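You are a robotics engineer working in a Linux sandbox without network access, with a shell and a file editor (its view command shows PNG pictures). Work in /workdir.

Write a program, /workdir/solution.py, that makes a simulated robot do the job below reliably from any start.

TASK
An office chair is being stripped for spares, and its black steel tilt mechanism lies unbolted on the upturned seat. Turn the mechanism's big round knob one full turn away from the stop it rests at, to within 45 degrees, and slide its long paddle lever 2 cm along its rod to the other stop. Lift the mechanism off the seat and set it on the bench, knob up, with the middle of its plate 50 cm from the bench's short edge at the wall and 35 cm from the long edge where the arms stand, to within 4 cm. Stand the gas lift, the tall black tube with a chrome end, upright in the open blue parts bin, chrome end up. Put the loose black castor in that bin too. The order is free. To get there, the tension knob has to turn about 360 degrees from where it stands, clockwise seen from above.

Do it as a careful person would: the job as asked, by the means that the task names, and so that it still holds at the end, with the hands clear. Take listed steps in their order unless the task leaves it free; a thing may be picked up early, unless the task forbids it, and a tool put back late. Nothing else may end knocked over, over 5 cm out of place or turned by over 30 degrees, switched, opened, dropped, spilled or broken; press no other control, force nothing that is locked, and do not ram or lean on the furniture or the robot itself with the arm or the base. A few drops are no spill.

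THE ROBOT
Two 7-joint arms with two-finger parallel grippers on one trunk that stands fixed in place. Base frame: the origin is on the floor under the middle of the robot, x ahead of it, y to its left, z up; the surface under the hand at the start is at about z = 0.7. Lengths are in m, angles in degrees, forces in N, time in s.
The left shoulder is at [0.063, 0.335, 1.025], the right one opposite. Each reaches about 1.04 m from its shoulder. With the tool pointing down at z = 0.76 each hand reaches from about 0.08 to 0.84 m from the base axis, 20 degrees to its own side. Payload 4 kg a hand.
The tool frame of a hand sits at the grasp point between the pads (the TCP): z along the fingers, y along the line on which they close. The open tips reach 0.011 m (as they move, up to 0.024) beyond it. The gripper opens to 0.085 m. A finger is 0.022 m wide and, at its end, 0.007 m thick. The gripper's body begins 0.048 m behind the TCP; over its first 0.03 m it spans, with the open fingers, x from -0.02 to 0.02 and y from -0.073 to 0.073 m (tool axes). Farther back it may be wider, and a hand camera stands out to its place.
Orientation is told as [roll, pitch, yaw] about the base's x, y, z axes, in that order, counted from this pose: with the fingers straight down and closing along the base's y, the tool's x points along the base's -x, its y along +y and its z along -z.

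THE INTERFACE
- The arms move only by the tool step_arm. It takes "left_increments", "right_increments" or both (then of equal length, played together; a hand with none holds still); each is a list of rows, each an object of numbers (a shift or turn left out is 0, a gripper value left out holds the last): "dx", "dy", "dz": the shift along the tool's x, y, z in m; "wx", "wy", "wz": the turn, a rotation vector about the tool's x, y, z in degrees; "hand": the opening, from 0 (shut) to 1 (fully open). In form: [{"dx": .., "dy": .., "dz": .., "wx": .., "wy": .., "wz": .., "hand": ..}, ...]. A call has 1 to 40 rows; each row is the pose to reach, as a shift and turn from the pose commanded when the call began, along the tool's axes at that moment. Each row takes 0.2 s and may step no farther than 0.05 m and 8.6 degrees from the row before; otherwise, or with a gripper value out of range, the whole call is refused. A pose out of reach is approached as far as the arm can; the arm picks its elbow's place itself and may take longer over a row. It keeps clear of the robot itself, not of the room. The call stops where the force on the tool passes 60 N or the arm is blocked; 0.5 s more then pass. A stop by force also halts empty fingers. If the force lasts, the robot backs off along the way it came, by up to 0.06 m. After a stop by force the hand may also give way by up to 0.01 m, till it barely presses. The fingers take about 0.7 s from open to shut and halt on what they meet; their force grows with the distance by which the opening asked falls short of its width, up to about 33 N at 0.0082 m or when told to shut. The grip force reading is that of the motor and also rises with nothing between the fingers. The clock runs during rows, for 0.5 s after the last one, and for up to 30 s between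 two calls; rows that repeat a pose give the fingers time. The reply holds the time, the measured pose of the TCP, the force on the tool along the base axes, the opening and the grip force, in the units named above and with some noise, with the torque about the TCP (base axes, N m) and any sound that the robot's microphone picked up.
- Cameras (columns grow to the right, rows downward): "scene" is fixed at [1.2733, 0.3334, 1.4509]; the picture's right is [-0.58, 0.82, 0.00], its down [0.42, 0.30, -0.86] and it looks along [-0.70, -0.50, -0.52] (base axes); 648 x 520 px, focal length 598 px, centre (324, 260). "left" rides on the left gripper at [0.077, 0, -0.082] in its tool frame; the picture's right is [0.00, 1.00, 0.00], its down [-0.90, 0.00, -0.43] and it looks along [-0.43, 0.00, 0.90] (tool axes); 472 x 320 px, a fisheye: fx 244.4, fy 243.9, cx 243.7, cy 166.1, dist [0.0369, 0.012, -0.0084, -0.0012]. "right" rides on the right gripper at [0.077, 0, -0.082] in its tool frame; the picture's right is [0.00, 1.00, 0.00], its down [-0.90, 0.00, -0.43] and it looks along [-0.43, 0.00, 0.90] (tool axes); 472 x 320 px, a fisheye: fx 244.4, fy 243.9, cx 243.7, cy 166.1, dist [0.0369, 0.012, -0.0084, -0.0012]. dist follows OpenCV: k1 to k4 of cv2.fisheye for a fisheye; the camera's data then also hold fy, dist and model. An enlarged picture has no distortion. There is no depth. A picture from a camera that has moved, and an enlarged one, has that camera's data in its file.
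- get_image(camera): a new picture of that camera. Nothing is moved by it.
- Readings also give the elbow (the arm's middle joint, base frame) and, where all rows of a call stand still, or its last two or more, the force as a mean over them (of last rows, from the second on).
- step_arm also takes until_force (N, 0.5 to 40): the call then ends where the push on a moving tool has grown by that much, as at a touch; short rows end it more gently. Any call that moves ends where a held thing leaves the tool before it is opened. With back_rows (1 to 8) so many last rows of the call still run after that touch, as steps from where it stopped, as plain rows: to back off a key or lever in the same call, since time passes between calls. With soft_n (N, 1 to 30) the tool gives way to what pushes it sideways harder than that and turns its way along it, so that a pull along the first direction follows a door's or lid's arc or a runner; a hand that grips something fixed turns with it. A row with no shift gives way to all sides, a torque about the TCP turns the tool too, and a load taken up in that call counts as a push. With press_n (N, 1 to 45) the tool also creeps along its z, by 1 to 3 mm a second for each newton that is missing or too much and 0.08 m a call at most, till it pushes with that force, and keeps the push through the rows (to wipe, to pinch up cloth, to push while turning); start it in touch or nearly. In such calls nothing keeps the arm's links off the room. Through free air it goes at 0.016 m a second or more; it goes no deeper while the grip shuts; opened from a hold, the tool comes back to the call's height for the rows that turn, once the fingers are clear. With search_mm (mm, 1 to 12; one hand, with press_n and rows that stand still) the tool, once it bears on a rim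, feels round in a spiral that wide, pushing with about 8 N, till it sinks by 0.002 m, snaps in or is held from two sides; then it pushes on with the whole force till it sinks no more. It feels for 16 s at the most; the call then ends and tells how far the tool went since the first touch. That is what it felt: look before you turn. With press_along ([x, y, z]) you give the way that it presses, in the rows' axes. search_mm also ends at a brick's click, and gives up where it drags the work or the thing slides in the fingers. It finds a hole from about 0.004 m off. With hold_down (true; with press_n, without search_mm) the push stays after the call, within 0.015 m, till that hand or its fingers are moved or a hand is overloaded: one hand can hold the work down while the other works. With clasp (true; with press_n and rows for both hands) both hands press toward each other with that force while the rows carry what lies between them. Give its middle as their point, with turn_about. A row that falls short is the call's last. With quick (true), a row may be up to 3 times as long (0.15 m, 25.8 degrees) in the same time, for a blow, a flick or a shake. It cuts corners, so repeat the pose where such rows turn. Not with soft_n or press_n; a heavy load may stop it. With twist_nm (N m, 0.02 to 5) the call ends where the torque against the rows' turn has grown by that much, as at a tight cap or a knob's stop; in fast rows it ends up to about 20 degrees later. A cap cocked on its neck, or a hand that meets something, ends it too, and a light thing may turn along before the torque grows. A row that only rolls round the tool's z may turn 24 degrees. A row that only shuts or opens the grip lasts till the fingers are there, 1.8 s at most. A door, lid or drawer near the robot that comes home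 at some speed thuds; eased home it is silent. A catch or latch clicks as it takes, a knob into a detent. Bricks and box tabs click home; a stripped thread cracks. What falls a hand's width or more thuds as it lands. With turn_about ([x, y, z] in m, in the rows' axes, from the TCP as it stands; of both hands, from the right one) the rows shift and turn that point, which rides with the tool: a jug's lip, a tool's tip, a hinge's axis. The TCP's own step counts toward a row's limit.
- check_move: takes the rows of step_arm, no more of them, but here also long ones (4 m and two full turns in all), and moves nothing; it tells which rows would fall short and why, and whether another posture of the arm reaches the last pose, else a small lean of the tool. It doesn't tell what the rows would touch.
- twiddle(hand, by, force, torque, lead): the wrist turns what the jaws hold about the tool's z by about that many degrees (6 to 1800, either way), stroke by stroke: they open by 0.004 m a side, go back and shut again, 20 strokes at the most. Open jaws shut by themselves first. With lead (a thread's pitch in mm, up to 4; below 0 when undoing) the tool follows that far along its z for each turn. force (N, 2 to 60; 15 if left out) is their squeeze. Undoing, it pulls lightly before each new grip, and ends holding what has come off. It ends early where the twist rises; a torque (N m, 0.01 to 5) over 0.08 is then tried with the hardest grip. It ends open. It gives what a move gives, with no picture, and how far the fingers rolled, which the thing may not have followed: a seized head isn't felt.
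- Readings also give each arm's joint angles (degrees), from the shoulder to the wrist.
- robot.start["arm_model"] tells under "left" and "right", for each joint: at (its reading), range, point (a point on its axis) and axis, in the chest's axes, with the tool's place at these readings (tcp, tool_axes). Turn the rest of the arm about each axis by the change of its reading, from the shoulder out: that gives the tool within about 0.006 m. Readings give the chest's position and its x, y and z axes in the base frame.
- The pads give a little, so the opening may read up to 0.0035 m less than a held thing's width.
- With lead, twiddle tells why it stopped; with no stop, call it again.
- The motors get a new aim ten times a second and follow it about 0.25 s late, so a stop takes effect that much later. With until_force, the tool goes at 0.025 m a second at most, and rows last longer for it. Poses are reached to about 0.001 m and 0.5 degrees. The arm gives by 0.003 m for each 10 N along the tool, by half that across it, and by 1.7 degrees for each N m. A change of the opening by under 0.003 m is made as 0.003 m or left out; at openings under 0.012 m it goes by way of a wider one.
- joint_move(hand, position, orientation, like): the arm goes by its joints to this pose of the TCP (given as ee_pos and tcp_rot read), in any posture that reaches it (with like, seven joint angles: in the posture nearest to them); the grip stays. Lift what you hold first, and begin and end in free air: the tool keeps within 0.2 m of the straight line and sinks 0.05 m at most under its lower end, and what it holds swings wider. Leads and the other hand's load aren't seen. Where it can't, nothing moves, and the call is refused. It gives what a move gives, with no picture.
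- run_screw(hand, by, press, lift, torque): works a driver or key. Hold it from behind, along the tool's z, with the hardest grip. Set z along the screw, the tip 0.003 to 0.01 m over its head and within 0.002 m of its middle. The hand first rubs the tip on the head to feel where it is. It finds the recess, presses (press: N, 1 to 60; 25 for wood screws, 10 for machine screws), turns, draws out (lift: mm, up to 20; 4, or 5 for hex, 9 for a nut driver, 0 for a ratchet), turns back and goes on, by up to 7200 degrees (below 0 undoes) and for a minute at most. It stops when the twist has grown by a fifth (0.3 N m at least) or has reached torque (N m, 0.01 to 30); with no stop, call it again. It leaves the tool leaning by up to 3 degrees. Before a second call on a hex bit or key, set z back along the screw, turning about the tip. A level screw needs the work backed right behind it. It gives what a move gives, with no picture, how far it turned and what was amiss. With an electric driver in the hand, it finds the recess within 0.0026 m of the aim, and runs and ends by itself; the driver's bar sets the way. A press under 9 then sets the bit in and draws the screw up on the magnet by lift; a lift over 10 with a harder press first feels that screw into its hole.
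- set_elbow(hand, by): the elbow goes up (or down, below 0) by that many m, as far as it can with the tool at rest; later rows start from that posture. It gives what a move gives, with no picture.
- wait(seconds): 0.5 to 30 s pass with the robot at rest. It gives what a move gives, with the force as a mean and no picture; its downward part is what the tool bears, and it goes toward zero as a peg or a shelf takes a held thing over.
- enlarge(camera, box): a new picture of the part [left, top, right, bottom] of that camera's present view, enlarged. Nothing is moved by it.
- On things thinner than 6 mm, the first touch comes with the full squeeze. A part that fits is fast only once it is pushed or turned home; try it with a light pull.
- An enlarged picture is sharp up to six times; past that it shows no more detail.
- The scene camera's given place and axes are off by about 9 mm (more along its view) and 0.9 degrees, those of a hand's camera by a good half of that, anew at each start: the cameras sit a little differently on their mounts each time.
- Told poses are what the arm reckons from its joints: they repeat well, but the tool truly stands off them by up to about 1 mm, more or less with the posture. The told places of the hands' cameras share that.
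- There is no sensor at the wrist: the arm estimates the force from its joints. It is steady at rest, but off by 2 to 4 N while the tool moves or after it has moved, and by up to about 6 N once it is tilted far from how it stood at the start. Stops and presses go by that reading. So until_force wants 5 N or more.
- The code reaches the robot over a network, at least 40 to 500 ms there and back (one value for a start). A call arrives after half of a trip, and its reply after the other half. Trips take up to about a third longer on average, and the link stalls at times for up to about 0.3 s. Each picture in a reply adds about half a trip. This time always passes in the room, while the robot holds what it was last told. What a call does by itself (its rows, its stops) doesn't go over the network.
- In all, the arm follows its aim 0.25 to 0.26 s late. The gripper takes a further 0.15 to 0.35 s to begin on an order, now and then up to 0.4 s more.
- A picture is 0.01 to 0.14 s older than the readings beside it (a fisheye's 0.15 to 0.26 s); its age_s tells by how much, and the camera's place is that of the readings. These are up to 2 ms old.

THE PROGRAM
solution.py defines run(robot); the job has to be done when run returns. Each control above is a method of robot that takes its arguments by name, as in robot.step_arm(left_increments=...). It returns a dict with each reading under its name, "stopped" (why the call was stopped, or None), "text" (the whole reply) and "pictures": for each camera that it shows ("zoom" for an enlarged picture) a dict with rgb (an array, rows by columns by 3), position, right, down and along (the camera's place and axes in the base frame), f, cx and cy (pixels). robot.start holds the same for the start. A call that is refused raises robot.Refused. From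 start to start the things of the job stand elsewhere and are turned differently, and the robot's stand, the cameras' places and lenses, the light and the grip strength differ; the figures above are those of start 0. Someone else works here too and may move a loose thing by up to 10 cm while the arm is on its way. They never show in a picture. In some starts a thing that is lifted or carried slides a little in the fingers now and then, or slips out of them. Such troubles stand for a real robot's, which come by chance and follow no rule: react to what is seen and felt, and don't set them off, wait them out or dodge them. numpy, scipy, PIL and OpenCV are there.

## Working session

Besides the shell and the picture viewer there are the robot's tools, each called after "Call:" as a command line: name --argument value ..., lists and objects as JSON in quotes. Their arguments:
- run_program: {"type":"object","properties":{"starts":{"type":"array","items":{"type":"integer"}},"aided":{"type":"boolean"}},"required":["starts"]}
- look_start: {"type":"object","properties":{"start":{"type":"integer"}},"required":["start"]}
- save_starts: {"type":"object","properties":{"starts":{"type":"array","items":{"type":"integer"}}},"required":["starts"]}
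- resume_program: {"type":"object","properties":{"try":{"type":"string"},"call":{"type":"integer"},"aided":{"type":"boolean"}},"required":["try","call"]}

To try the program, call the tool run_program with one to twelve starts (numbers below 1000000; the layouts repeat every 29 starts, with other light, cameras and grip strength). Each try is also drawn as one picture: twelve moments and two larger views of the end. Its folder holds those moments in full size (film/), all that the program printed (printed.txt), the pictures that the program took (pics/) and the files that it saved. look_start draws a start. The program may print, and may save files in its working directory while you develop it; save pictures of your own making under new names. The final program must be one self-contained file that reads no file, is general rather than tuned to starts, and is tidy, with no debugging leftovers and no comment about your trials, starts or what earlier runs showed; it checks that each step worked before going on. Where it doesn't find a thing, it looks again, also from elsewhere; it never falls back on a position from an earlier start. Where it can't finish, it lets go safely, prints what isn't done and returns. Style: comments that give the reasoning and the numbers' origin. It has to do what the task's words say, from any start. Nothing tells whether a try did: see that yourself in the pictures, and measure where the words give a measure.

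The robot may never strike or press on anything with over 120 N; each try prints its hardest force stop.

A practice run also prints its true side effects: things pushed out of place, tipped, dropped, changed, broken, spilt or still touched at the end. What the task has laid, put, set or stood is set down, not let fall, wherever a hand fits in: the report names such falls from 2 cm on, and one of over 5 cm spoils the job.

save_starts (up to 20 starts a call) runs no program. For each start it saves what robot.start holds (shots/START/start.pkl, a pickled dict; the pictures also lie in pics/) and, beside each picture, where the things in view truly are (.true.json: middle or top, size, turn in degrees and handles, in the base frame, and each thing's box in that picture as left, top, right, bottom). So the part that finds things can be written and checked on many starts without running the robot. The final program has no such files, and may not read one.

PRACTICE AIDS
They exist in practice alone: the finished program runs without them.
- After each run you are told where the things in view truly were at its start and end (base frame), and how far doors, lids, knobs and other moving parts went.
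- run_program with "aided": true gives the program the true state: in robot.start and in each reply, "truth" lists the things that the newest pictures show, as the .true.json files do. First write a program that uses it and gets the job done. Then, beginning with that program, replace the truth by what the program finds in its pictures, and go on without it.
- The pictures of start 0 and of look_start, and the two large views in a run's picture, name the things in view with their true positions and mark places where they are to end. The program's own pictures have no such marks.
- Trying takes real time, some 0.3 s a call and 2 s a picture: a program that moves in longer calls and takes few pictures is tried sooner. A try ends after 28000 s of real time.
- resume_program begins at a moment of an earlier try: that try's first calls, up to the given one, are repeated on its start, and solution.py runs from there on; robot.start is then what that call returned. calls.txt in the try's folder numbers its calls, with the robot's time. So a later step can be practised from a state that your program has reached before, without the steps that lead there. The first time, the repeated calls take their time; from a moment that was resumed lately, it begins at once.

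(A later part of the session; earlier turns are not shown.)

```bash
cd /workdir && sed -n 270,530p parts/p5_job.py
```

```text
    def let_go(self, arm):
        """Open and back away, first by a little only so that the fingers touch nothing beside."""
        arm.load = NO_LOAD
        arm.grip(arm.opening + 0.016)
        way_out = way_in(arm.target)[-2::-1]
        route = arm.route(way_out, [NO_LOAD] * len(way_out), arm.joints)
        if route:
            arm.follow(route.poses, route.postures)
        else:
            arm.go(way_out[-1], step=0.02)
        arm.grip(FULL_OPENING)
        self.in_hand = self.at_work = None

    def lower(self, arm, most):
        """Go down till something bears the load and 3 N more; how far that was, or None.

        Under 7 N the arm's own error in reckoning the force could end the move.
        """
        start = arm.target
        free = arm.line(start.shifted(-most * UP), step=0.004, until_force=max(arm.load.weight + 3, 7))
        return None if free else start.p[2] - arm.pose.p[2]

    def set_down(self, arm, place):
        """Lower the held part onto its place; if it meets something too soon, go back up and give False.

        A part that has slid in the fingers lands up to 0.02 m early; arm and pads give 0.02 m.
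        """
        start = arm.target
        depth = self.lower(arm, place.landing + 0.025)
        self.check_hold()
        if depth is None:
            raise Trouble(f"the {self.in_hand.name} met nothing to stand on")
        if depth < place.landing - 0.022:
            arm.go(start)
        return depth >= place.landing - 0.022

    def transfer(self, part, grasps, places, landmark=None):
        """Pick a part up and set it down at one of `places`, which may depend on a `landmark`."""
        taken = []

        def planner(picks, from_here):
            return self.plan_carry(part, lambda hold: [place for place in places(hold) if all(
                apart(place.pose.p, spot) > 0.015 for spot in taken)], picks, from_here)

        arm, grasp, route, place = self.take(part, grasps, planner)
        arm.load = as_load(part, grasp.hold)
        arm.follow(route.poses[WAY_IN:], route.postures[WAY_IN:])
        for _ in range(4):
            self.check_hold()
            # The parked hand has the better view; if the arm hides the landmark, feel has to do.
            if not (landmark and self.has_moved(landmark, arm.other)):
                if self.set_down(arm, place):
                    break
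                taken.append(place.pose.p)
            _, _, route, place = planner([(arm, grasp)], True)
            arm.follow(route.poses, route.postures)
        else:
            raise Trouble(f"the {part.name} finds no place to stand")
        self.note_release(arm, grasp, place.pose.p[2])
        self.let_go(arm)

    def note_release(self, arm, grasp, support):
        felt = arm.pose.then(grasp.hold.inverse())
        self.where[self.in_hand.name] = level(at_height(felt.p, support), felt.yaw * (self.in_hand is not GAS_LIFT))

    def put_back(self, arm, grasp):
        """Return the held part to where it stood, or failing that set it down on the spot."""
        home = Place(self.resting(self.in_hand), LANDING, 0.0)
        slid = grasp._replace(hold=grasp.hold.shifted(MOST_SLIDE * UP))
        try:
            route = self.plan_carry(self.in_hand, lambda hold: [home], [(arm, slid)], True).route
            arm.follow(route.poses, route.postures)
        except Trouble as trouble:
            print(trouble)
        if self.holds():
            self.lower(arm, arm.pose.p[2] - BENCH)

    def take_stock(self):
        """Free a hand that trouble has left at a part, then see how things stand."""
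        for _ in range(3):
            try:
                if self.at_work:
                    arm, grasp = self.at_work
                    self.link.call("wait", seconds=1.0)     # jaws that have lost their part shut in 0.7 s
                    if arm.load is not NO_LOAD:
                        if self.holds():
                            self.put_back(arm, grasp)
                        self.note_release(arm, grasp, BENCH)
                        self.eyes.dropped.add(self.in_hand.name)
                    self.let_go(arm)
                self.in_hand = None
                return self.survey()
            except Trouble as trouble:
                print(trouble)

    # -- the steps

    def places_in_bin(self, part, wanted_gap, thrift):
        """Places on the bin's floor where part and hand have room; `thrift` draws them to its ends."""
        def places(hold):
            bin_pose = self.at(BIN)
            balls = np.vstack([part.balls, np.c_[hold(HAND_BALLS[:, :3]) + ALMOST, HAND_BALLS[:, 3]]])
            spots = np.array([[x, y, BIN_FLOOR] for x in np.arange(-0.07, 0.071, 0.005)
                              for y in np.arange(-0.03, 0.031, 0.005)])
            rated = []
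            for turn in np.arange(0, 360, 20):
                yaw = bin_pose.yaw + turn
                along = spots[:, :1] + part.balls[:, :3] @ rot_z(turn)[0]
                left_free = np.maximum((along - part.balls[:, 3]).min(1), -(along + part.balls[:, 3]).max(1))
                gaps = self.gaps(Pose(bin_pose(spots)[:, None], rot_z(yaw))(balls[:, :3]), balls[:, 3])
                costs = np.where(gaps > 0.006, (np.maximum(wanted_gap - gaps, 0) / 0.004) ** 2, np.inf)
                costs += thrift * (0.04 - left_free)
                for _ in range(3):      # some way apart, so that one is left if another proves blocked
                    best = costs.argmin()
                    if np.isfinite(costs[best]):
                        rated.append(Place(level(bin_pose(spots[best]), yaw), BIN_RIM, costs[best]))
                    costs[np.linalg.norm(spots - spots[best], axis=1) < 0.016] = np.inf
            return rated
        return places

    def bin_castor(self):
        self.castor_in_bin = None
        # The wheel spins freely, so the castor rolls out of jaws that meet its hood aslant.  They
        # take the wheel alone, past the hood's two ends, or else wheel and hood along the stem.
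        grasps = [Grasp(Pose(at_height(0.004 * toward(line + 90), CASTOR_TOP - 0.008), aim(line + side, tilt)),
                        0.061, cost + abs(tilt) / 14)
                  for line, cost in ((77, 0), (0, 3)) for side in (90, -90) for tilt in (0, 14, -14)]
        self.transfer(CASTOR, grasps, self.places_in_bin(CASTOR, 0.02, 100), BIN)
        self.castor_in_bin = self.at(BIN).inverse().then(self.at(CASTOR))

    def bin_gas_lift(self):
        # From the side, under the chrome end's top: the palm stays off the valve's button there.
        grasps = [Grasp(Pose(np.array([0, 0, GAS_LIFT_TOP - below]), aim(heading, tilt)), 0.027, cost)
                  for heading in range(0, 360, 20) for tilt, below, cost in ((55, 0.06, 0), (25, 0.03, 3))]
        self.transfer(GAS_LIFT, grasps, self.places_in_bin(GAS_LIFT, 0.032, 0), BIN)

    def paddle_grasps(self):
        """The jaws take the paddle's two edges, with their tips 0.01 m under it."""
        spot = at_height(PADDLE - [self.eyes.slide, 0, 0], 0.03)
        return [Grasp(Pose(spot, aim(PADDLE_YAW - 5 + side, tilt)), 0.036, abs(tilt) / 10)
                for side in (0, 180) for tilt in (0, -25, 25)]

    def paddle_strain(self, pose):
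        """How hard it would be to get at the paddle and pull it, with the mechanism at a pose."""
        if self.lever_slid():
            return 0.0
        self.in_hand, pull = MECHANISM, level([-LEVER_TRAVEL, 0, 0])
        strain = min(max(arm.least_strain(tool, NO_LOAD) for tool in (
            hover_over(pose.then(grasp.hold)), pose.then(grasp.hold), pose.then(pull).then(grasp.hold)))
            for arm in self.arms for grasp in self.paddle_grasps())
        self.in_hand = None
        return strain

    def places_for_mechanism(self):
        """Places at the goal and, for the heavy lift off the seat, also stops on the way to it."""
        places = []
        for yaw in range(-30, 91, 10):
            # The pull on the lever will draw the plate along by some 0.004 m.
            goal = level(self.goal + 0.004 * toward(yaw), yaw)
            cost = self.paddle_strain(goal) / 4
            if np.isfinite(cost):
                places += [Place(goal.shifted([x, y, 0]), LANDING, cost + 150 * np.hypot(x, y))
                           for x, y in ((0, 0), (0, -0.012), (0.012, 0), (0, 0.012), (-0.012, 0))]
            if self.at(MECHANISM).p[2] > BENCH + 0.02:
                places += [Place(goal.shifted([x, y, 0]), LANDING, 8)
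                           for x in (-0.08, -0.04, 0, 0.04, 0.08) for y in (-0.04, -0.08, -0.12, -0.16)]
        gaps = self.part_gaps(MECHANISM, [place.pose for place in places]) if places else []
        return [place._replace(cost=place.cost + (max(0.05 - gap, 0) / 0.015) ** 2)
                for place, gap in zip(places, gaps) if gap > 0.012]

    def mechanism_placed(self):
        """Of the 0.04 m allowed, 0.012 are left for the cameras' errors and 0.008 for the work on it."""
        if self.goal is None or not self.stands(MECHANISM):
            return False
        now = self.at(MECHANISM)
        return apart(now.p, self.goal) < (0.028 if self.lever_slid() else 0.02) and np.isfinite(self.paddle_strain(now))

    def move_mechanism(self):
        if self.goal is None:
            raise Trouble("the bench's corner at the wall is nowhere to be seen")
        # The jaws take the knob along a line that passes (nearly) over the centre of mass, 17
        # degrees off the plate's long axis; otherwise the plate swings down about that line.
        # A flat hand keeps the arm's own weight nearer to the shoulder.
        turns = [(aim(heading + side, tilt), abs(heading + 14) / 2 + tilt / 50)
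                 for heading in (-14, -9) for side in (0, 180) for tilt in (0, 30, 55, 65, 74, 80)]
        # The centre of mass lies 0.05 m beside the knob, a lever that a weak grip barely bears.
        # Carried with that end 20 degrees down, it hangs more nearly under the pads.
        leans = [tipped(np.array([-0.087, -0.12, 0]), -104, angle) for angle in (0, 7, 14, 20)]
        grasps = [Grasp(Pose(KNOB - 0.004 * R[:, 2], R), 0.057, cost, leans) for R, cost in turns]
        places = self.places_for_mechanism()
        self.transfer(MECHANISM, grasps, lambda hold: places)
        self.knob_was_held = True

    def lever_slid(self):
        return self.eyes.slide >= LEVER_TRAVEL

    def slide_lever(self):
        """Pull the paddle out, 0.006 m farther than it goes: arm and pads give that much at the stop."""
        arm = self.take(MECHANISM, self.paddle_grasps(), partial(self.plan_reach, MECHANISM)).arm
        pull = (LEVER_TRAVEL - self.eyes.slide + 0.006) * toward(self.at(MECHANISM).yaw + 180)
        arm.go(arm.target.shifted(pull), step=0.003)
        self.check_hold()
        self.eyes.slide = LEVER_TRAVEL      # till the next look at the paddle says otherwise
        self.let_go(arm)

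    def knob_done(self):
        return self.knob_turned > 345

    def turn_knob(self):
        """Turn by the last joint alone, half a turn at a time, so that the knob is not pushed aside."""
        grasps = [Grasp(Pose(KNOB + [0, 0, 0.008], aim(heading, 0)), 0.057, 0) for heading in range(0, 360, 30)]
        arm = self.take(MECHANISM, grasps, partial(
            self.plan_reach, MECHANISM, dislike=lambda arm, q: (arm.roll_of(q) + 90) ** 2 / 200)).arm
        self.knob_was_held = True
        while True:
            start = arm.roll_of(arm.joints)
            stroke = min(360 - self.knob_turned, 180, 160 - start)
            try:
                arm.roll(stroke)
            finally:
                self.knob_turned += arm.roll_of(arm.joints) - start
            self.check_hold()
            if self.knob_done():
                break
            arm.grip(FULL_OPENING)
            arm.roll(-max(stroke, min(360 - self.knob_turned, 180)))
            arm.grip(0.0)
            self.check_hold()
        self.let_go(arm)


Step = namedtuple("Step", "words done do")


def run(robot):
    """Do the first step that isn't done, look at the result, and so on till none is left."""
    job = Job(robot)
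    steps = [Step("put the castor in the bin", partial(job.in_bin, CASTOR), job.bin_castor),
             Step("set the tilt mechanism at its place on the bench", job.mechanism_placed, job.move_mechanism),
             Step("slide the lever to its other stop", job.lever_slid, job.slide_lever),
             Step("turn the knob by one turn", job.knob_done, job.turn_knob),
             Step("stand the gas lift in the bin", partial(job.in_bin, GAS_LIFT), job.bin_gas_lift)]
    tried, put_off = [], []
    while True:
        job.take_stock()
        undone = [step for step in steps if not step.done()]
        step = next((step for step in undone if tried.count(step) < TRIES and step not in put_off), None)
        if step is None:
            break
        tried.append(step)
        try:
            step.do()
            put_off = []
        except Trouble as trouble:
            print(f"Trying to {step.words}: {trouble}")
            # A new look may show a way, so a step is put off only from the second failure on.
            put_off += [step] * (isinstance(trouble, NoWay) and tried.count(step) > 1)
    print("Not done: " + "; ".join(step.words for step in undone) if undone else "All done.")
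```

```bash
cd /workdir && cat parts/p4a_fit.py parts/p4b_shapes.py
```

```text
# ------------------------------------------------------------------------------- pictures

EDGE_SPACING = 0.005        # between the points that stand for a model's edges


class Shape:
    """What a thing looks like: a union of convex solids, each given by its corners."""

    def __init__(self, *solids):
        self.solids = solids
        planes, rows = [], []
        for corners in solids:
            hull = ConvexHull(corners)
            planes.append(np.unique(hull.equations.round(6), axis=0))
            for face, k in np.argwhere(hull.neighbors > np.arange(len(hull.neighbors))[:, None]):
                normals = hull.equations[[face, hull.neighbors[face, k]], :3]
                a, b = corners[np.delete(hull.simplices[face], k)]
                count = int(np.ceil(np.linalg.norm(b - a) / EDGE_SPACING - 0.2))
                if normals[0] @ normals[1] < 0.9999:
                    rows += [[a + (b - a) * (i + 0.5) / count, (b - a) / count, *normals] for i in range(count)]
        rows = np.array(rows)
        self.points, self.pieces, self.normals = rows[:, 0], rows[:, 1], rows[:, 2:]
        # Facets that stand for a round surface meet at under 40 degrees, and show no crease.
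        self.crease = (rows[:, 2] * rows[:, 3]).sum(1) < np.cos(np.radians(40))
        self.planes = np.vstack(planes) + [0, 0, 0, 0.0003]     # shrunk, lest edges hide themselves
        self.first_planes = np.cumsum([0] + [len(p) for p in planes[:-1]])

    def hides(self, points, eye):
        """Whether the line from each point to the eye runs through one of the solids."""
        near = points @ self.planes[:, :3].T + self.planes[:, 3]
        far = self.planes[:, :3] @ eye + self.planes[:, 3]
        crossing = near / (near - far + 1e-12)
        enters = np.maximum.reduceat(np.where(near > far, crossing, 0), self.first_planes, 1)
        leaves = np.minimum.reduceat(np.where(near > far, 1, crossing), self.first_planes, 1)
        return (np.maximum(enters, 0) < np.minimum(leaves, 1)).any(1)

    def edges(self, pose, eye, most=600):
        """Middles and spans of the short pieces of crease and outline that the eye sees."""
        eye = pose.local(eye)
        facing = (self.normals @ eye > np.einsum("nkj,nj->nk", self.normals, self.points)).sum(1)
        seen = np.flatnonzero((facing == 1) | ((facing == 2) & self.crease))
        seen = seen[np.linspace(0, len(seen) - 1, min(most, len(seen))).astype(int)]
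        seen = seen[~self.hides(self.points[seen], eye)]
        return pose(self.points[seen]), self.pieces[seen] @ pose.R.T


def sample(image, uv):
    """The image's values at pixels uv (any leading shape); 0 outside it."""
    maps = np.float32(uv).reshape(len(uv), -1, 2)
    return cv2.remap(image, maps, None, cv2.INTER_LINEAR).reshape(uv.shape[:-1] + image.shape[2:])


class View:
    """A picture with its camera; `mount` corrects the told place, in the camera's own axes."""

    def __init__(self, picture, mount):
        axes = np.array([picture["right"], picture["down"], picture["along"]], float).T
        self.camera = Pose(np.array(picture["position"], float), axes).then(mount)
        self.focal = np.array([picture["f"], picture.get("fy", picture["f"])])
        self.centre = np.array([picture["cx"], picture["cy"]])
        self.fisheye = picture["dist"] if picture.get("model") == "fisheye" else None
        self.rgb = np.float32(picture["rgb"])
        # On a log scale an edge between two blacks counts as much as one between two light greys.
        self.logs = np.log(self.rgb + 20)
        self.clear = np.ones(self.rgb.shape[:2], np.float32)    # 0 where the robot is in the way
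        self.blockers = []                                      # (shape, pose) of things in the way
        self.slopes_at = {}

    def project(self, points):
        seen = self.camera.local(points)
        if self.fisheye is None:
            scale = 1 / np.maximum(seen[..., 2], 1e-3)
        else:
            aside = np.hypot(seen[..., 0], seen[..., 1]) + 1e-9
            angle = np.minimum(np.arctan2(aside, seen[..., 2]), 1.5)
            scale = angle * np.polyval([*self.fisheye[::-1], 1], angle * angle) / aside
        return self.centre + self.focal * seen[..., :2] * scale[..., None]

    def pixels(self, size, at):
        """How many pixels a length spans at a place."""
        return size * self.focal[0] / np.linalg.norm(at - self.camera.p, axis=-1)

    def normals(self, points, pieces):
        """The unit normals and the lengths, in the picture, of short pieces of edge."""
        along = self.project(points + pieces / 2) - self.project(points - pieces / 2) + 1e-9
        return unit(along[:, ::-1] * [1, -1]), np.linalg.norm(along, axis=1)

    def blot(self, points):
        """Mark what lies within the outline of some points as hidden."""
        cv2.fillConvexPoly(self.clear, cv2.convexHull(np.int32(self.project(points).clip(-9999, 9999).round())), 0)

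    def sees(self, points):
        seen = sample(self.clear, self.project(points)) > 0.99
        for shape, pose in self.blockers:
            seen &= ~shape.hides(pose.local(points), pose.local(self.camera.p))
        return seen

    def slopes(self, blur):
        """The picture's slopes along its two axes (rows, columns, 3 colours) after some blur."""
        blur = 0.7 * 1.3 ** max(0, round(np.log(blur / 0.7) / np.log(1.3)))
        if blur not in self.slopes_at:
            smooth = cv2.GaussianBlur(self.logs, (0, 0), blur)
            self.slopes_at[blur] = [cv2.Sobel(smooth, cv2.CV_32F, *axis, scale=blur / 8) for axis in ((1, 0), (0, 1))]
        return self.slopes_at[blur]

    def grain(self, spread):
        """The edges' directions as (cos, sin) of twice their angle, spread over so many pixels.

        The length is near 1 at any clear edge, faint or strong, and near 0 on plain surfaces.
        """
        across, down = self.slopes(max(0.8, spread / 2.5))
        tensor = np.dstack([(across ** 2 - down ** 2).sum(2), (2 * across * down).sum(2), (across ** 2 + down ** 2).sum(2)])
        tensor = cv2.GaussianBlur(tensor, (0, 0), spread)
        return tensor[..., :2] / (tensor[..., 2:] + FAINT ** 2) * self.clear[..., None]


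FAINT = 0.035               # a slope this small is wood grain or noise rather than an edge
# score: the share of the edges in view that the picture shows; seen, pieces: the share and the
# number of the edges' pieces that are in view.
Match = namedtuple("Match", "score pose seen pieces", defaults=(0.0, 0))


def scan(view, shape, poses, shifts, tolerance):
    """For each pose, the Match at the best of some shifts; edges count within about `tolerance`."""
    grain = view.grain(max(0.6, np.median([view.pixels(tolerance, pose.p) for pose in poses])))
    matches = []
    for pose in poses:
        points, pieces = shape.edges(pose, view.camera.p, 200)
        normals, lengths = view.normals(points, pieces)
        wanted = toward(2 * bearing(normals))[:, :2] * (lengths / lengths.sum())[:, None]
        scores = sample(grain, view.project(points + shifts[:, None])).reshape(len(shifts), -1) @ wanted.ravel()
        matches.append(Match(scores.max(), pose.shifted(shifts[scores.argmax()])))
    return sorted(matches, key=lambda match: -match.score)


# For each piece of edge: how its offset follows a nudge of the pose, the offset (m) to the
# picture's edge, how clear that is (0 to 1), how far it was sought (m) and its pixels in view.
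Edges = namedtuple("Edges", "follows offsets clearness widths lengths")


def seek_edges(view, shape, pose, reach):
    """Look across each of a shape's edges for the picture's edge, within about `reach` (m)."""
    points, pieces = shape.edges(pose, view.camera.p)
    uv, scale = view.project(points), view.pixels(1.0, points)
    normals, lengths = view.normals(points, pieces)
    width = np.maximum(reach * scale, 1.0)
    steps = width[:, None] * np.linspace(-2, 2, 33)
    spots = uv[:, None] + steps[..., None] * normals[:, None]
    across, down = (sample(slope, spots) for slope in view.slopes(max(0.9, np.median(width) / 5)))
    c, s = normals.T[..., None, None]
    square, aslant = ((across * c + down * s) ** 2).sum(2), ((down * c - across * s) ** 2).sum(2)
    clearness = np.maximum(square - 3 * aslant, 0) / (square + FAINT ** 2) * (sample(view.clear, spots) > 0.99)
    clearness *= square >= ndimage.maximum_filter1d(square, 3, axis=1)
    clearness[:, [0, -1]] = 0
    best = np.arange(len(uv)), (clearness * square ** 0.15 * np.exp(-0.5 * (steps / width[:, None]) ** 2)).argmax(1)
    follows = np.stack([((view.project(points + 1e-4 * axis) - uv) * normals).sum(1) for axis in np.eye(3)], 1)
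    follows /= 1e-4 * scale[:, None]
    return Edges(np.c_[follows, np.cross(points - pose.p, follows)], steps[best] / scale, clearness[best],
                 width / scale, lengths * view.sees(points))


def fit(view, shape, pose, give, reach):
    """Pull a shape onto a picture's edges, from up to `reach` away, and give the Match.

    give: how far it may be off along and about the base's axes (m, rad); 0 holds it fast.
    The score is the share of the edges in view that are found within 1.2 mm or one pixel.
    """
    total, give = np.zeros(6), np.asarray(give, float)
    for width in np.r_[np.geomspace(reach, 0.0012, 5), 0.0012, 0.0012]:
        edges = seek_edges(view, shape, pose, width)
        if np.count_nonzero(edges.lengths) < 40:
            return Match(0.0, pose)
        shares = edges.clearness * edges.lengths / edges.lengths.sum()
        step, scaled = np.zeros(6), edges.follows * give
        prior = np.divide(total, give, out=np.zeros(6), where=give > 0)
        for _ in range(4):
            # Neighbours on an edge err together: the whole counts as some 50 independent points.
            weights = 50 * shares / (edges.widths ** 2 + 4 * (edges.offsets - edges.follows @ step) ** 2)
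            step = give * np.linalg.solve(scaled.T * weights @ scaled + np.eye(6), scaled.T * weights @ edges.offsets - prior)
        pose, total = pose.nudged(step), total + step
    met = np.abs(edges.offsets - edges.follows @ step) < edges.widths
    return Match(shares[met].sum(), pose, np.mean(edges.lengths > 0), np.count_nonzero(edges.lengths))


# ------------------------------------------------------------------------------- what things look like

def circle(radius):
    """Points round a circle in the xy plane, close enough to pass for round."""
    count = int(np.clip(2 * np.pi * radius / EDGE_SPACING, 12, 36))
    return radius * toward(np.arange(count) * 360 / count)


def drum(x, y, radius, bottom, top, top_radius=None):
    return np.vstack([circle(radius) + [x, y, bottom], circle(top_radius or radius) + [x, y, top]])


def rod(a, b, radius):
    """A level round bar."""
    ring = circle(radius) @ (rot_z(bearing(np.subtract(b, a))) @ rot_y(90)).T
    return np.vstack([ring + a, ring + b])


def slab(xs, ys, zs, rounding=0.0):
    """A box between two values on each axis, with its upright edges rounded."""
    ring = circle(rounding) if rounding else np.zeros((1, 3))
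    return np.vstack([ring + [x, y, z] for x in (xs[0] + rounding, xs[1] - rounding)
                      for y in (ys[0] + rounding, ys[1] - rounding) for z in zs])


BENCH_SIZE = np.array([0.775, 1.30])
BENCH_SHAPE = Shape(slab((0, BENCH_SIZE[0]), (-BENCH_SIZE[1], 0), (-0.0002, 0), 0.015))
PADDLE_SHAPE = Shape(level(PADDLE, PADDLE_YAW)(slab((-0.0275, 0.0275), (-0.0165, 0.0165), (-0.0045, 0.0045))))


@cache
def mechanism_shape(slide):
    """Plate, housing, knob, socket and its bore; then the lever, slid out by so much."""
    bend = np.array([-0.168, -0.007, 0.019])
    lever = [rod(bend + [0.133 + slide, 0, 0], bend, 0.003), rod(bend, [-0.206, -0.029, 0.019], 0.003),
             *PADDLE_SHAPE.solids]
    return Shape(slab((-0.087, 0.087), (-0.12, 0.12), (0, 0.003), 0.012),
                 slab((-0.0345, 0.0345), (-0.0825, 0.098), (0.003, 0.0335), 0.006),
                 drum(0, 0.056, 0.0255, 0.048, 0.084, 0.025),
                 drum(0, -0.038, 0.018, 0.0335, 0.066), drum(0, -0.038, 0.014, 0.066, 0.0662),
                 *[solid - [slide, 0, 0] for solid in lever])


# Sides, back, front, floor and the lip inside the back.
BIN_SHAPE = Shape(slab((-0.1175, 0.1175), (0.0705, 0.073), (0, BIN_RIM)),
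                  slab((-0.1175, 0.1175), (-0.073, -0.0705), (0, BIN_RIM)),
                  *[slab(xs, (-0.0705, 0.0705), zs) for xs, zs in (
                      ((-0.1175, -0.115), (0, BIN_RIM)), ((0.115, 0.1175), (0, 0.0655)),
                      ((-0.115, 0.115), (0, 0.004)), ((-0.115, -0.1055), (0.11, 0.12)))])
# Wheel, the white ring's two rims, hood, boss and stem.
CASTOR_SHAPE = Shape(drum(0, 0, 0.0295, 0.0015, 0.0525), drum(0, 0, 0.027, 0.0525, CASTOR_TOP),
                     drum(0, 0, 0.0205, CASTOR_TOP, 0.0542),
                     np.vstack([0.033 * toward(np.linspace(-88, 56, 15)) + [0, 0, z] for z in (0.008, 0.05)]),
                     rod([0.0, -0.0215, 0.028], [0.036, -0.0215, 0.028], 0.0105),
                     rod([0.036, -0.0215, 0.028], [0.059, -0.0215, 0.028], 0.0045))
# Tube, chrome end and the valve's button.
GAS_LIFT_SHAPE = Shape(drum(0, 0, 0.025, 0, 0.216), drum(0, 0, 0.0138, 0.216, 0.343), drum(0, 0, 0.004, 0.343, 0.351))
# The pads of the open fingers, in the tool's axes.
PADS_SHAPE = Shape(*[slab((-0.011, 0.011), ys, (-0.0265, 0.0115)) for ys in ((0.0425, 0.0485), (-0.0485, -0.0425))])
# What else of the open gripper its camera sees: each finger and its links, and the palm.
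GRIPPER_SOLIDS = [solid * [1, side, 1] for side in (1, -1) for solid in (
    slab((-0.012, 0.012), (0.0415, 0.056), (-0.03, 0.0125)), slab((-0.019, 0.019), (0.033, 0.075), (-0.05, -0.03)),
    slab((-0.02, 0.02), (0, 0.075), (-0.08, -0.046)))]
```

```bash
cd /workdir && cat dev/mock.py dev/allmock.sh dev/drop.py dev/watch.py dev/truth_eyes.py dev/after.py dev/summ.py
```

```text
"""Kinematic mock of the robot, for testing the planner offline."""
import sys,pickle,time,numpy as np
sys.path.insert(0,'/workdir')
import solution as S
from tab import truth
from scipy.spatial.transform import Rotation as Rot
class Refused(Exception): pass
class Robot:
    Refused=Refused
    def __init__(s,n):
        s.start=pickle.load(open(f'/workdir/shots/{n}/start.pkl','rb')); s.r=dict(s.start); s.r['t']=0
        S.TRUTH.clear(); S.TRUTH.update(truth(n)); s.job=None; s.held=None
    def arm(s,h): return s.job.left if h=='left' else s.job.right
    def put(s,h,pose,q):
        s.r[h+'_ee_pos']=pose.p.round(4).tolist(); s.r[h+'_tcp_rot']=Rot.from_matrix(pose.R@S.TOOL_AT_ZERO).as_euler('xyz',degrees=True).tolist(); s.r[h+'_joint angles']=list(q)
        if s.held and s.held[0]==h: s.W[s.held[1].name]=pose.then(s.held[2])
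    def out(s,st=None): s.r['stopped']=st; return dict(s.r)
    def wait(s,seconds): s.r['t']+=seconds; return s.out()
    def joint_move(s,hand,position,orientation,like):
        s.r['t']+=max(1.7,np.abs(np.array(like)-s.r[hand+'_joint angles']).max()/27)
        s.put(hand,S.Pose(np.array(position),Rot.from_euler('xyz',orientation,degrees=True).as_matrix()@S.TOOL_AT_ZERO),like); return s.out()
    def step_arm(s,**k):
        h='left' if 'left_increments' in k else 'right'; a=s.arm(h); rows=k[h+'_increments']; r=rows[-1]; s.r['t']+=.5+.2*len(rows)
        if 'hand' in r:
            if r['hand']==0:
                p=s.job.in_hand; loc=s.W[p.name].local(a.target.p)
                w={'castor':.06,'gas lift':.027}.get(p.name,.057 if loc[0]>-.1 else .036); s.r[h+'_grip_width']=w
                s.held=(h,p,a.target.inverse().then(s.W[p.name]))
            else: s.r[h+'_grip_width']=r['hand']*.085; s.held=None
            return s.out()
        t=a.target; pose=S.Pose(t([r['dx'],r['dy'],r['dz']]),t.R@Rot.from_rotvec([r['wx'],r['wy'],r['wz']],degrees=True).as_matrix()); st=None
        if 'until_force' in k and s.held and a.load is not S.NO_LOAD:
            z=pose.then(s.held[2]).p[2]; pose=pose.shifted([0,0,(0.70 if s.held[1] is S.MECHANISM else 0.705)-z]); st='touch'
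        if s.held and a.load is S.NO_LOAD: s.held=None
        q=a.postures(pose)
        if not len(q): return s.out('out of reach')
        s.put(h,pose,q[np.abs(q-a.joints).sum(1).argmin()]); return s.out(st)
def go(n,quiet=True):
    R=Robot(n); tp=S.truth_pose
    R.W={p.name:tp(p) for p in S.PARTS}; c=np.array(S.TRUTH['assembly bench']['top'])
    class E:
        slide=0
        def __init__(s,l,a): s.where={}
        def views(s,arms): return {a:None for a in arms}
        def find(s,part,views,anywhere=True):
            w=R.W[part.name]; s.where[part.name]=S.level(w.p,w.yaw*(part is not S.GAS_LIFT)); R.W[part.name]=s.where[part.name]; return True
        def bench_corner(s,v,near=None): return S.level(c+[-0.39,0.65,0])
        def clutter(s,v,corner): return Two([S.Block(S.level(c+[0.244,-0.391,0],-62),np.array([0.234,0.218]),0.759),S.Block(S.level(c+[-0.06,0.5,0]),np.array([0.03,0.175]),0.759)])
    class Two:
        top=0.759
        def __init__(s,b): s.b=b
        def distance(s,p): return np.minimum(*[b.distance(p) for b in s.b])
    S.Eyes=E; S.Link.call=S._call; S.log=lambda *a,**k:None
    out=[f'START {n}']; S.print=lambda *a:out.append('   !! '+' '.join(map(str,a))) if a[0]!='All done.' else None
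    if not hasattr(S.Job,'_take'): S.Job._take,S.Job._init,S.Arm._follow=S.Job.take,S.Job.__init__,S.Arm.follow
    def init(job,robot): R.job=job; S.Job._init(job,robot)
    def take(job,part,grasps,planner):
        p=S.Job._take(job,part,grasps,planner); t=p.grasp.hold
        o=f"{part.name[:3]} {p.arm.side[0]} t{np.degrees(np.arccos(np.clip(-t.R[2,2],-1,1))):.0f}"
        if p.place: o+=f" to {((R.W['bin'].local(p.place.pose.p) if part is not S.MECHANISM else p.place.pose.p-job.goal)[:2]*1000).round().astype(int)} {p.place.pose.yaw:.0f} pc{p.place.cost:.0f}"
        out.append(o+f' c{p.route.cost:.0f}'); return p
    def fol(a,poses,post):
        q=np.array(post); S.Arm._follow(a,poses,post)
        if a.load is not S.NO_LOAD and a.load.weight>12: out[-1]+=' z%.2f tq%.1f rm%.3f'%(max(p.p[2] for p in poses),a.shoulder_torque(q,a.load).max(),a.room(q,S.NO_LOAD).min())
    S.Job.__init__,S.Job.take,S.Arm.follow=init,take,fol
    t0=time.time(); S._run(R)
    print(' | '.join(out),'cpu %.0f'%(time.time()-t0),flush=True)
if __name__=='__main__':
    for n in sys.argv[1:]: go(int(n))
#!/bin/bash
cd /workdir; export OMP_NUM_THREADS=1
(./py dev/mock.py $(seq 0 2 28) > /tmp/m0.txt 2>&1 &  ./py dev/mock.py $(seq 1 2 28) > /tmp/m1.txt 2>&1; wait)
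cat /tmp/m0.txt /tmp/m1.txt | sort -k2 -n | sed 's/START //; s/  */ /g'


# ---- dev only: stage a fall by opening the jaws on the way, to practise the recovery
import os
DROP = dict(DROP_PLAN)
_follow = Arm.follow
_dice = None
def d_follow(self, poses, postures):
    job = JOB[0]; part = job.in_hand
    if self.load is NO_LOAD or part is None or part.name not in DROP or len(poses) < 6:
        return _follow(self, poses, postures)
    lo, hi = DROP.pop(part.name)
    z = np.array([p.p[2] for p in poses]); top = np.flatnonzero(z > z.max() - 0.004)
    _follow(self, poses[:top[0] + 1], postures[:top[0] + 1])
    self.link.call('wait', seconds=0.5); job.eyes.view(self)
    k = top[0] + int(round(_dice.uniform(lo, hi) * (top[-1] - top[0])))
    _follow(self, poses[top[0] + 1:k + 1], postures[top[0] + 1:k + 1])
    d = self.target.local(poses[min(k + 1, len(poses) - 1)].p); d = d / max(np.linalg.norm(d), 1e-6) * _dice.uniform(0.002, 0.012)
    log('STAGED DROP', part.name, k - top[0], 'of', top[-1] - top[0], np.linalg.norm(d).round(3))
    w = (self.opening + 0.006) / FULL_OPENING
    r = self.link.call('step_arm', **{self.side + '_increments': [dict(dx=d[0] * i, dy=d[1] * i, dz=d[2] * i, hand=w) for i in range(1, 6)]})
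    self.target = self.pose
    self.grip(0.0)
    raise Trouble('staged drop')
Arm.follow = d_follow
JOB = []
_init = Job.__init__
def d_init(self, robot):
    JOB.append(self); _init(self, robot)
Job.__init__ = d_init
def run(robot):
    global _dice
    for t in robot.start.get('truth') or []: TRUTH[t['name']] = t
    _dice = np.random.default_rng(int(abs(robot.start['pictures']['left']['rgb'].astype(int).sum())))
    if not ONLY_LOOK:
        _run(robot); log(f'END cpu {time.process_time():.0f}'); return
    job = Job(robot); job.take_stock()
    for do in ONLY_LOOK:
        try: getattr(job, do)()
        except Trouble as e: print(e)
        if job.at_work:
            job.link.call('wait', seconds=3); job.let_go(job.at_work[0])
        job.in_hand = None
        for a in job.arms: job.park(a)
        v = job.eyes.views(job.arms); log('AFTER', do, [x.tag for x in v.values()], {k: x for k, x in TRUTH.items()})
        for part in PARTS:
            t = truth_pose(part)
            if t is not None: job.where[part.name] = t
    log('END')


# ---- dev only: log what the eyes find against the truth, keep pictures
_view, _find, _bf, _lever, _corner = Eyes.view, Eyes.find, best_fit, Eyes.read_lever, Eyes.bench_corner
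_k = [0]
def w_view(self, arm, box=None):
    v = _view(self, arm, box); _k[0] += 1
    pic = self.link.readings['pictures'][arm.side if box is None else 'zoom']
    v.tag = f'p{_k[0]:03d}_{arm.side}' + ('Z' if box else '')
    pickle.dump(dict(pic=pic, truth=dict(TRUTH), mount=tuple(self.mounts[arm]), clear=v.clear > 0.5, where={k: tuple(p) for k, p in self.where.items()}, slide=self.slide,
                     readings={k: x for k, x in self.link.readings.items() if k not in ('pictures', 'truth')}), open(v.tag + '.pkl', 'wb'))
    return v
def err(part, pose):
    try: t = truth_pose(part)
    except KeyError: return f'at {pose.p.round(3)} {pose.yaw:.0f}'
    if t is None: return 'truth-tipped'
    return f"e {((pose.p - t.p) * 1000).round().astype(int)} {0 if part is GAS_LIFT else wrap(pose.yaw - t.yaw):.0f}"
_cur = [None]
def best_fit(view, shape, spots, within, turn, before, *a, **k):
    m = _bf(view, shape, spots, within, turn, before, *a, **k)
    log(f'      fit {_cur[0].name} {view.tag} n{len(spots)} score {m.score:.2f} seen {m.seen:.2f}', err(_cur[0], m.pose))
    return m
def w_find(self, part, views, anywhere=True):
    _cur[0] = part; t0 = time.process_time(); r = _find(self, part, views, anywhere)
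    log(f'    FIND {part.name} any={int(anywhere)} n={len(views)}', err(part, self.where[part.name]) if r else 'NONE', f'cpu {time.process_time() - t0:.1f}',
        f"slide {self.slide:.4f}/{TRUTH.get('tilt lock lever', {}).get('now')}" if part is MECHANISM else '')
    return r
def w_corner(view, near=None):
    c = _corner(view, near)
    if c and 'assembly bench' in TRUTH:
        log('    GOAL e', ((c(GOAL) - (np.array(TRUTH['assembly bench']['top']) + [-0.04, 0.15, 0])) * 1000).round())
    else: log('    GOAL', c and c(GOAL))
    return c
Eyes.view, Eyes.find, Eyes.bench_corner = w_view, w_find, staticmethod(w_corner)
for _n in ('bin_castor', 'move_mechanism', 'slide_lever', 'turn_knob', 'bin_gas_lift', 'survey'):
    def _w(self, _f=getattr(Job, _n), _n=_n):
        log('STEP', _n, f'cpu {time.process_time():.0f} knob {self.knob_turned:.0f}'); return _f(self)
    setattr(Job, _n, _w)
_run = run
def run(robot):
    for t in robot.start.get('truth') or []: TRUTH[t['name']] = t
    _run(robot); log(f'END cpu {time.process_time():.0f}')


import pickle, time
np.set_printoptions(precision=3, suppress=True, linewidth=220)
TRUTH = {}
import builtins
def log(*a, **k):
    with open('log.txt', 'a') as f: builtins.print(*a, file=f, **k)
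def print(*a, **k):
    builtins.print(*a, **k); log(*a, **k)
def truth_pose(part):
    T = TRUTH
    if part is MECHANISM:
        t = T['tilt mechanism']; return level(np.array(t['centre']) - [0, 0, 0.033], t['yaw'] + 90)
    if part is BIN:
        t = T['blue parts bin']; return level(at_height(t['centre'], BENCH), bearing(np.array(t['handles'][0]) - t['centre']))
    if part is GAS_LIFT:
        t = T['spare gas lift']
        if t['tilt'] > 10: return None
        return level(at_height(t['centre'], t['foot_top_z'][0]), 0)
    if part is CASTOR:
        t = T['spare castor']; c = np.array(t['centre'])
        yaw = t['yaw'] - 90
        return level(at_height(c - 0.032 * toward(yaw) + 0.003 * toward(yaw + 90), c[2] - 0.027), yaw)
def brief():
    out = []
    for n, k in (('tilt mechanism', 'mech'), ('tension knob', 'knob'), ('tilt lock lever', 'lever'), ('blue parts bin', 'bin'), ('spare gas lift', 'gas'), ('spare castor', 'cas'), ('spare castor wheel', 'wheel')):
        t = TRUTH.get(n)
        if t: out.append((k, (t['now'],) if 'now' in t else tuple(t['centre']) + (t.get('yaw'), t.get('tilt'))))
    return dict(out)
_call = Link.call
_last = {}
def logged(self, control, **a):
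    try:
        r = _call(self, control, **a)
    except Trouble as e:
        log('   REFUSED', control, e); raise
    for t in r.get('truth') or []: TRUTH[t['name']] = t
    L = self.readings; self.n = getattr(self, 'n', 0) + 1
    if control not in ('get_image', 'enlarge'):
        hs = [a['hand']] if 'hand' in a else [h for h in ('left', 'right') if h + '_increments' in a] or [getattr(self, 'h', 'left')]
        h = self.h = hs[0]
        log(f"  {self.n:3d} {L['t']:6.1f} {control[:5]} {h[0]}", L[h + '_ee_pos'], [round(x) for x in L[h + '_tcp_rot']], 'F', L[h + '_contact_force'], 'T', L[h + '_wrist_torque'], 'w', L[h + '_grip_width'], L[h + '_grasp_force'], 'q', [round(x) for x in L[h + '_joint angles']], (L['stopped'] or '')[:110])
    b = brief()
    ch = {k: v for k, v in b.items() if k not in _last or np.abs((np.array(v, float) - np.array(_last[k], float)) / ([0.002] * 3 + [1.5, 1.5] if len(v) > 1 else [0.0005 if k == 'lever' else 1])).max() > 1}
    if ch:
        log('        truth', ch); _last.update(ch)
    return r
Link.call = logged
from w import *
import re
def afters(run):
    out={}
    for l in open(f'/workdir/runs/{run}/log.txt'):
        m=re.match(r'AFTER (\w+) (\[.*?\]) (.*)',l)
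        if m: out[m[1]]=([wl(f'/workdir/runs/{run}/{t}.pkl') for t in eval(m[2])],eval(m[3]))
    return out
def helds(run):
    fs=sorted(glob.glob(f'/workdir/runs/{run}/p*.pkl')); out=[]
    for f in fs:
        p=L(f); s=side_of(f)
        if p['readings'][s+'_grip_width']<0.07: out.append((f,s))
    return out
def save(ims,cols,path='/workdir/pics/a.png'):
    import PIL.Image as P
    h=max(i.shape[0] for i in ims); w=max(i.shape[1] for i in ims)
    ims=[np.pad(i,((0,h-i.shape[0]),(0,w-i.shape[1]),(0,0))) for i in ims]
    while len(ims)%cols: ims.append(ims[0]*0)
    P.fromarray(np.vstack([np.hstack(ims[i:i+cols]) for i in range(0,len(ims),cols)])).save(path)
def full_pose(T,k):
    if k=='til':
        P=np.array([T[n]['centre'] for n in ('tilt mechanism','tension knob','tilt lock lever')]); Q=np.array([[0,0,.033],[0,.055,.064],[-.198-T['tilt lock lever']['now'],-.035,.017]])
        R=Rotation.align_vectors(P-P.mean(0),Q-Q.mean(0))[0].as_matrix(); return Pose(P[0]-R@Q[0],R)
    t=T['spare gas lift']; c=np.array(t['centre']); b=np.array(T['valve button of the spare gas lift']['centre'])
    ax=unit(b-c) if abs(np.linalg.norm(b-c)-.177)<.006 else toward(t['yaw']+90)
    R=rot_z(bearing(ax))@rot_y(t['tilt']); return Pose(c-.172*R[:,2],R)
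"""Summary of watch runs: summ.py glob"""
import sys,re,glob,numpy as np
from collections import defaultdict
E=defaultdict(list)
for d in sorted(sum([glob.glob(g) for g in sys.argv[1:]],[])):
    L=open(d+'/log.txt').read().split('\n'); out=[]; fits=[]; goal=''; tr={}
    for l in L:
        if l.startswith('      fit'): fits.append(l)
        if 'GOAL' in l: goal+=l.strip()[6:]
        if l.startswith('        truth'): tr.update(eval(l[14:]))
        m=re.match(r'    FIND (.*) any=(\d) n=(\d) (.*?) cpu',l)
        if m:
            e=re.match(r'e \[(.*)\] (\S+)',m[4])
            if not e: out.append(l.strip()+' '+fits[-1].split()[-8 if 0 else 0]+' '+re.search(r'p\d+\S+',fits[-1])[0] if fits else l)
            else:
                v=[float(x) for x in e[1].split()]+[float(e[2])]; sc=re.search(r'score (\S+) seen (\S+)',fits[-1]); tag=re.search(r'p\d+\S+',fits[-1])[0]
                E[m[1],m[2],m[3]].append(v+[float(sc[1]),float(sc[2])])
                if np.hypot(*v[:2])>13 or abs(v[3])>7: out.append(l.strip()+' '+tag+' '+sc[0])
            s=re.search(r'slide (\S+)/(\S+)',l)
            if s and s[2]!='None' and abs(float(s[1])-float(s[2]))>0.003: out.append('LEVER '+s[0])
            fits=[]
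        elif l and not l.startswith((' ','STEP','END','All done')): out.append(l[:170])
    steps=''.join({'bin_castor':'c','move_mechanism':'m','slide_lever':'l','turn_knob':'k','bin_gas_lift':'g','survey':''}[l.split()[1]] for l in L if l.startswith('STEP'))
    print(d[5:],steps,goal,L[-2],{k:tr[k] for k in ('knob',) if k in tr})
    for o in out: print('     ',o)
np.set_printoptions(precision=2,suppress=True,linewidth=200)
for k,v in sorted(E.items()):
    v=np.array(v); print(k,len(v),'mean',v[:,:4].mean(0),'sd',v[:,:4].std(0),'score min/5%',v[:,4].min(),np.percentile(v[:,4],5).round(2),'seen',v[:,5].min())
```

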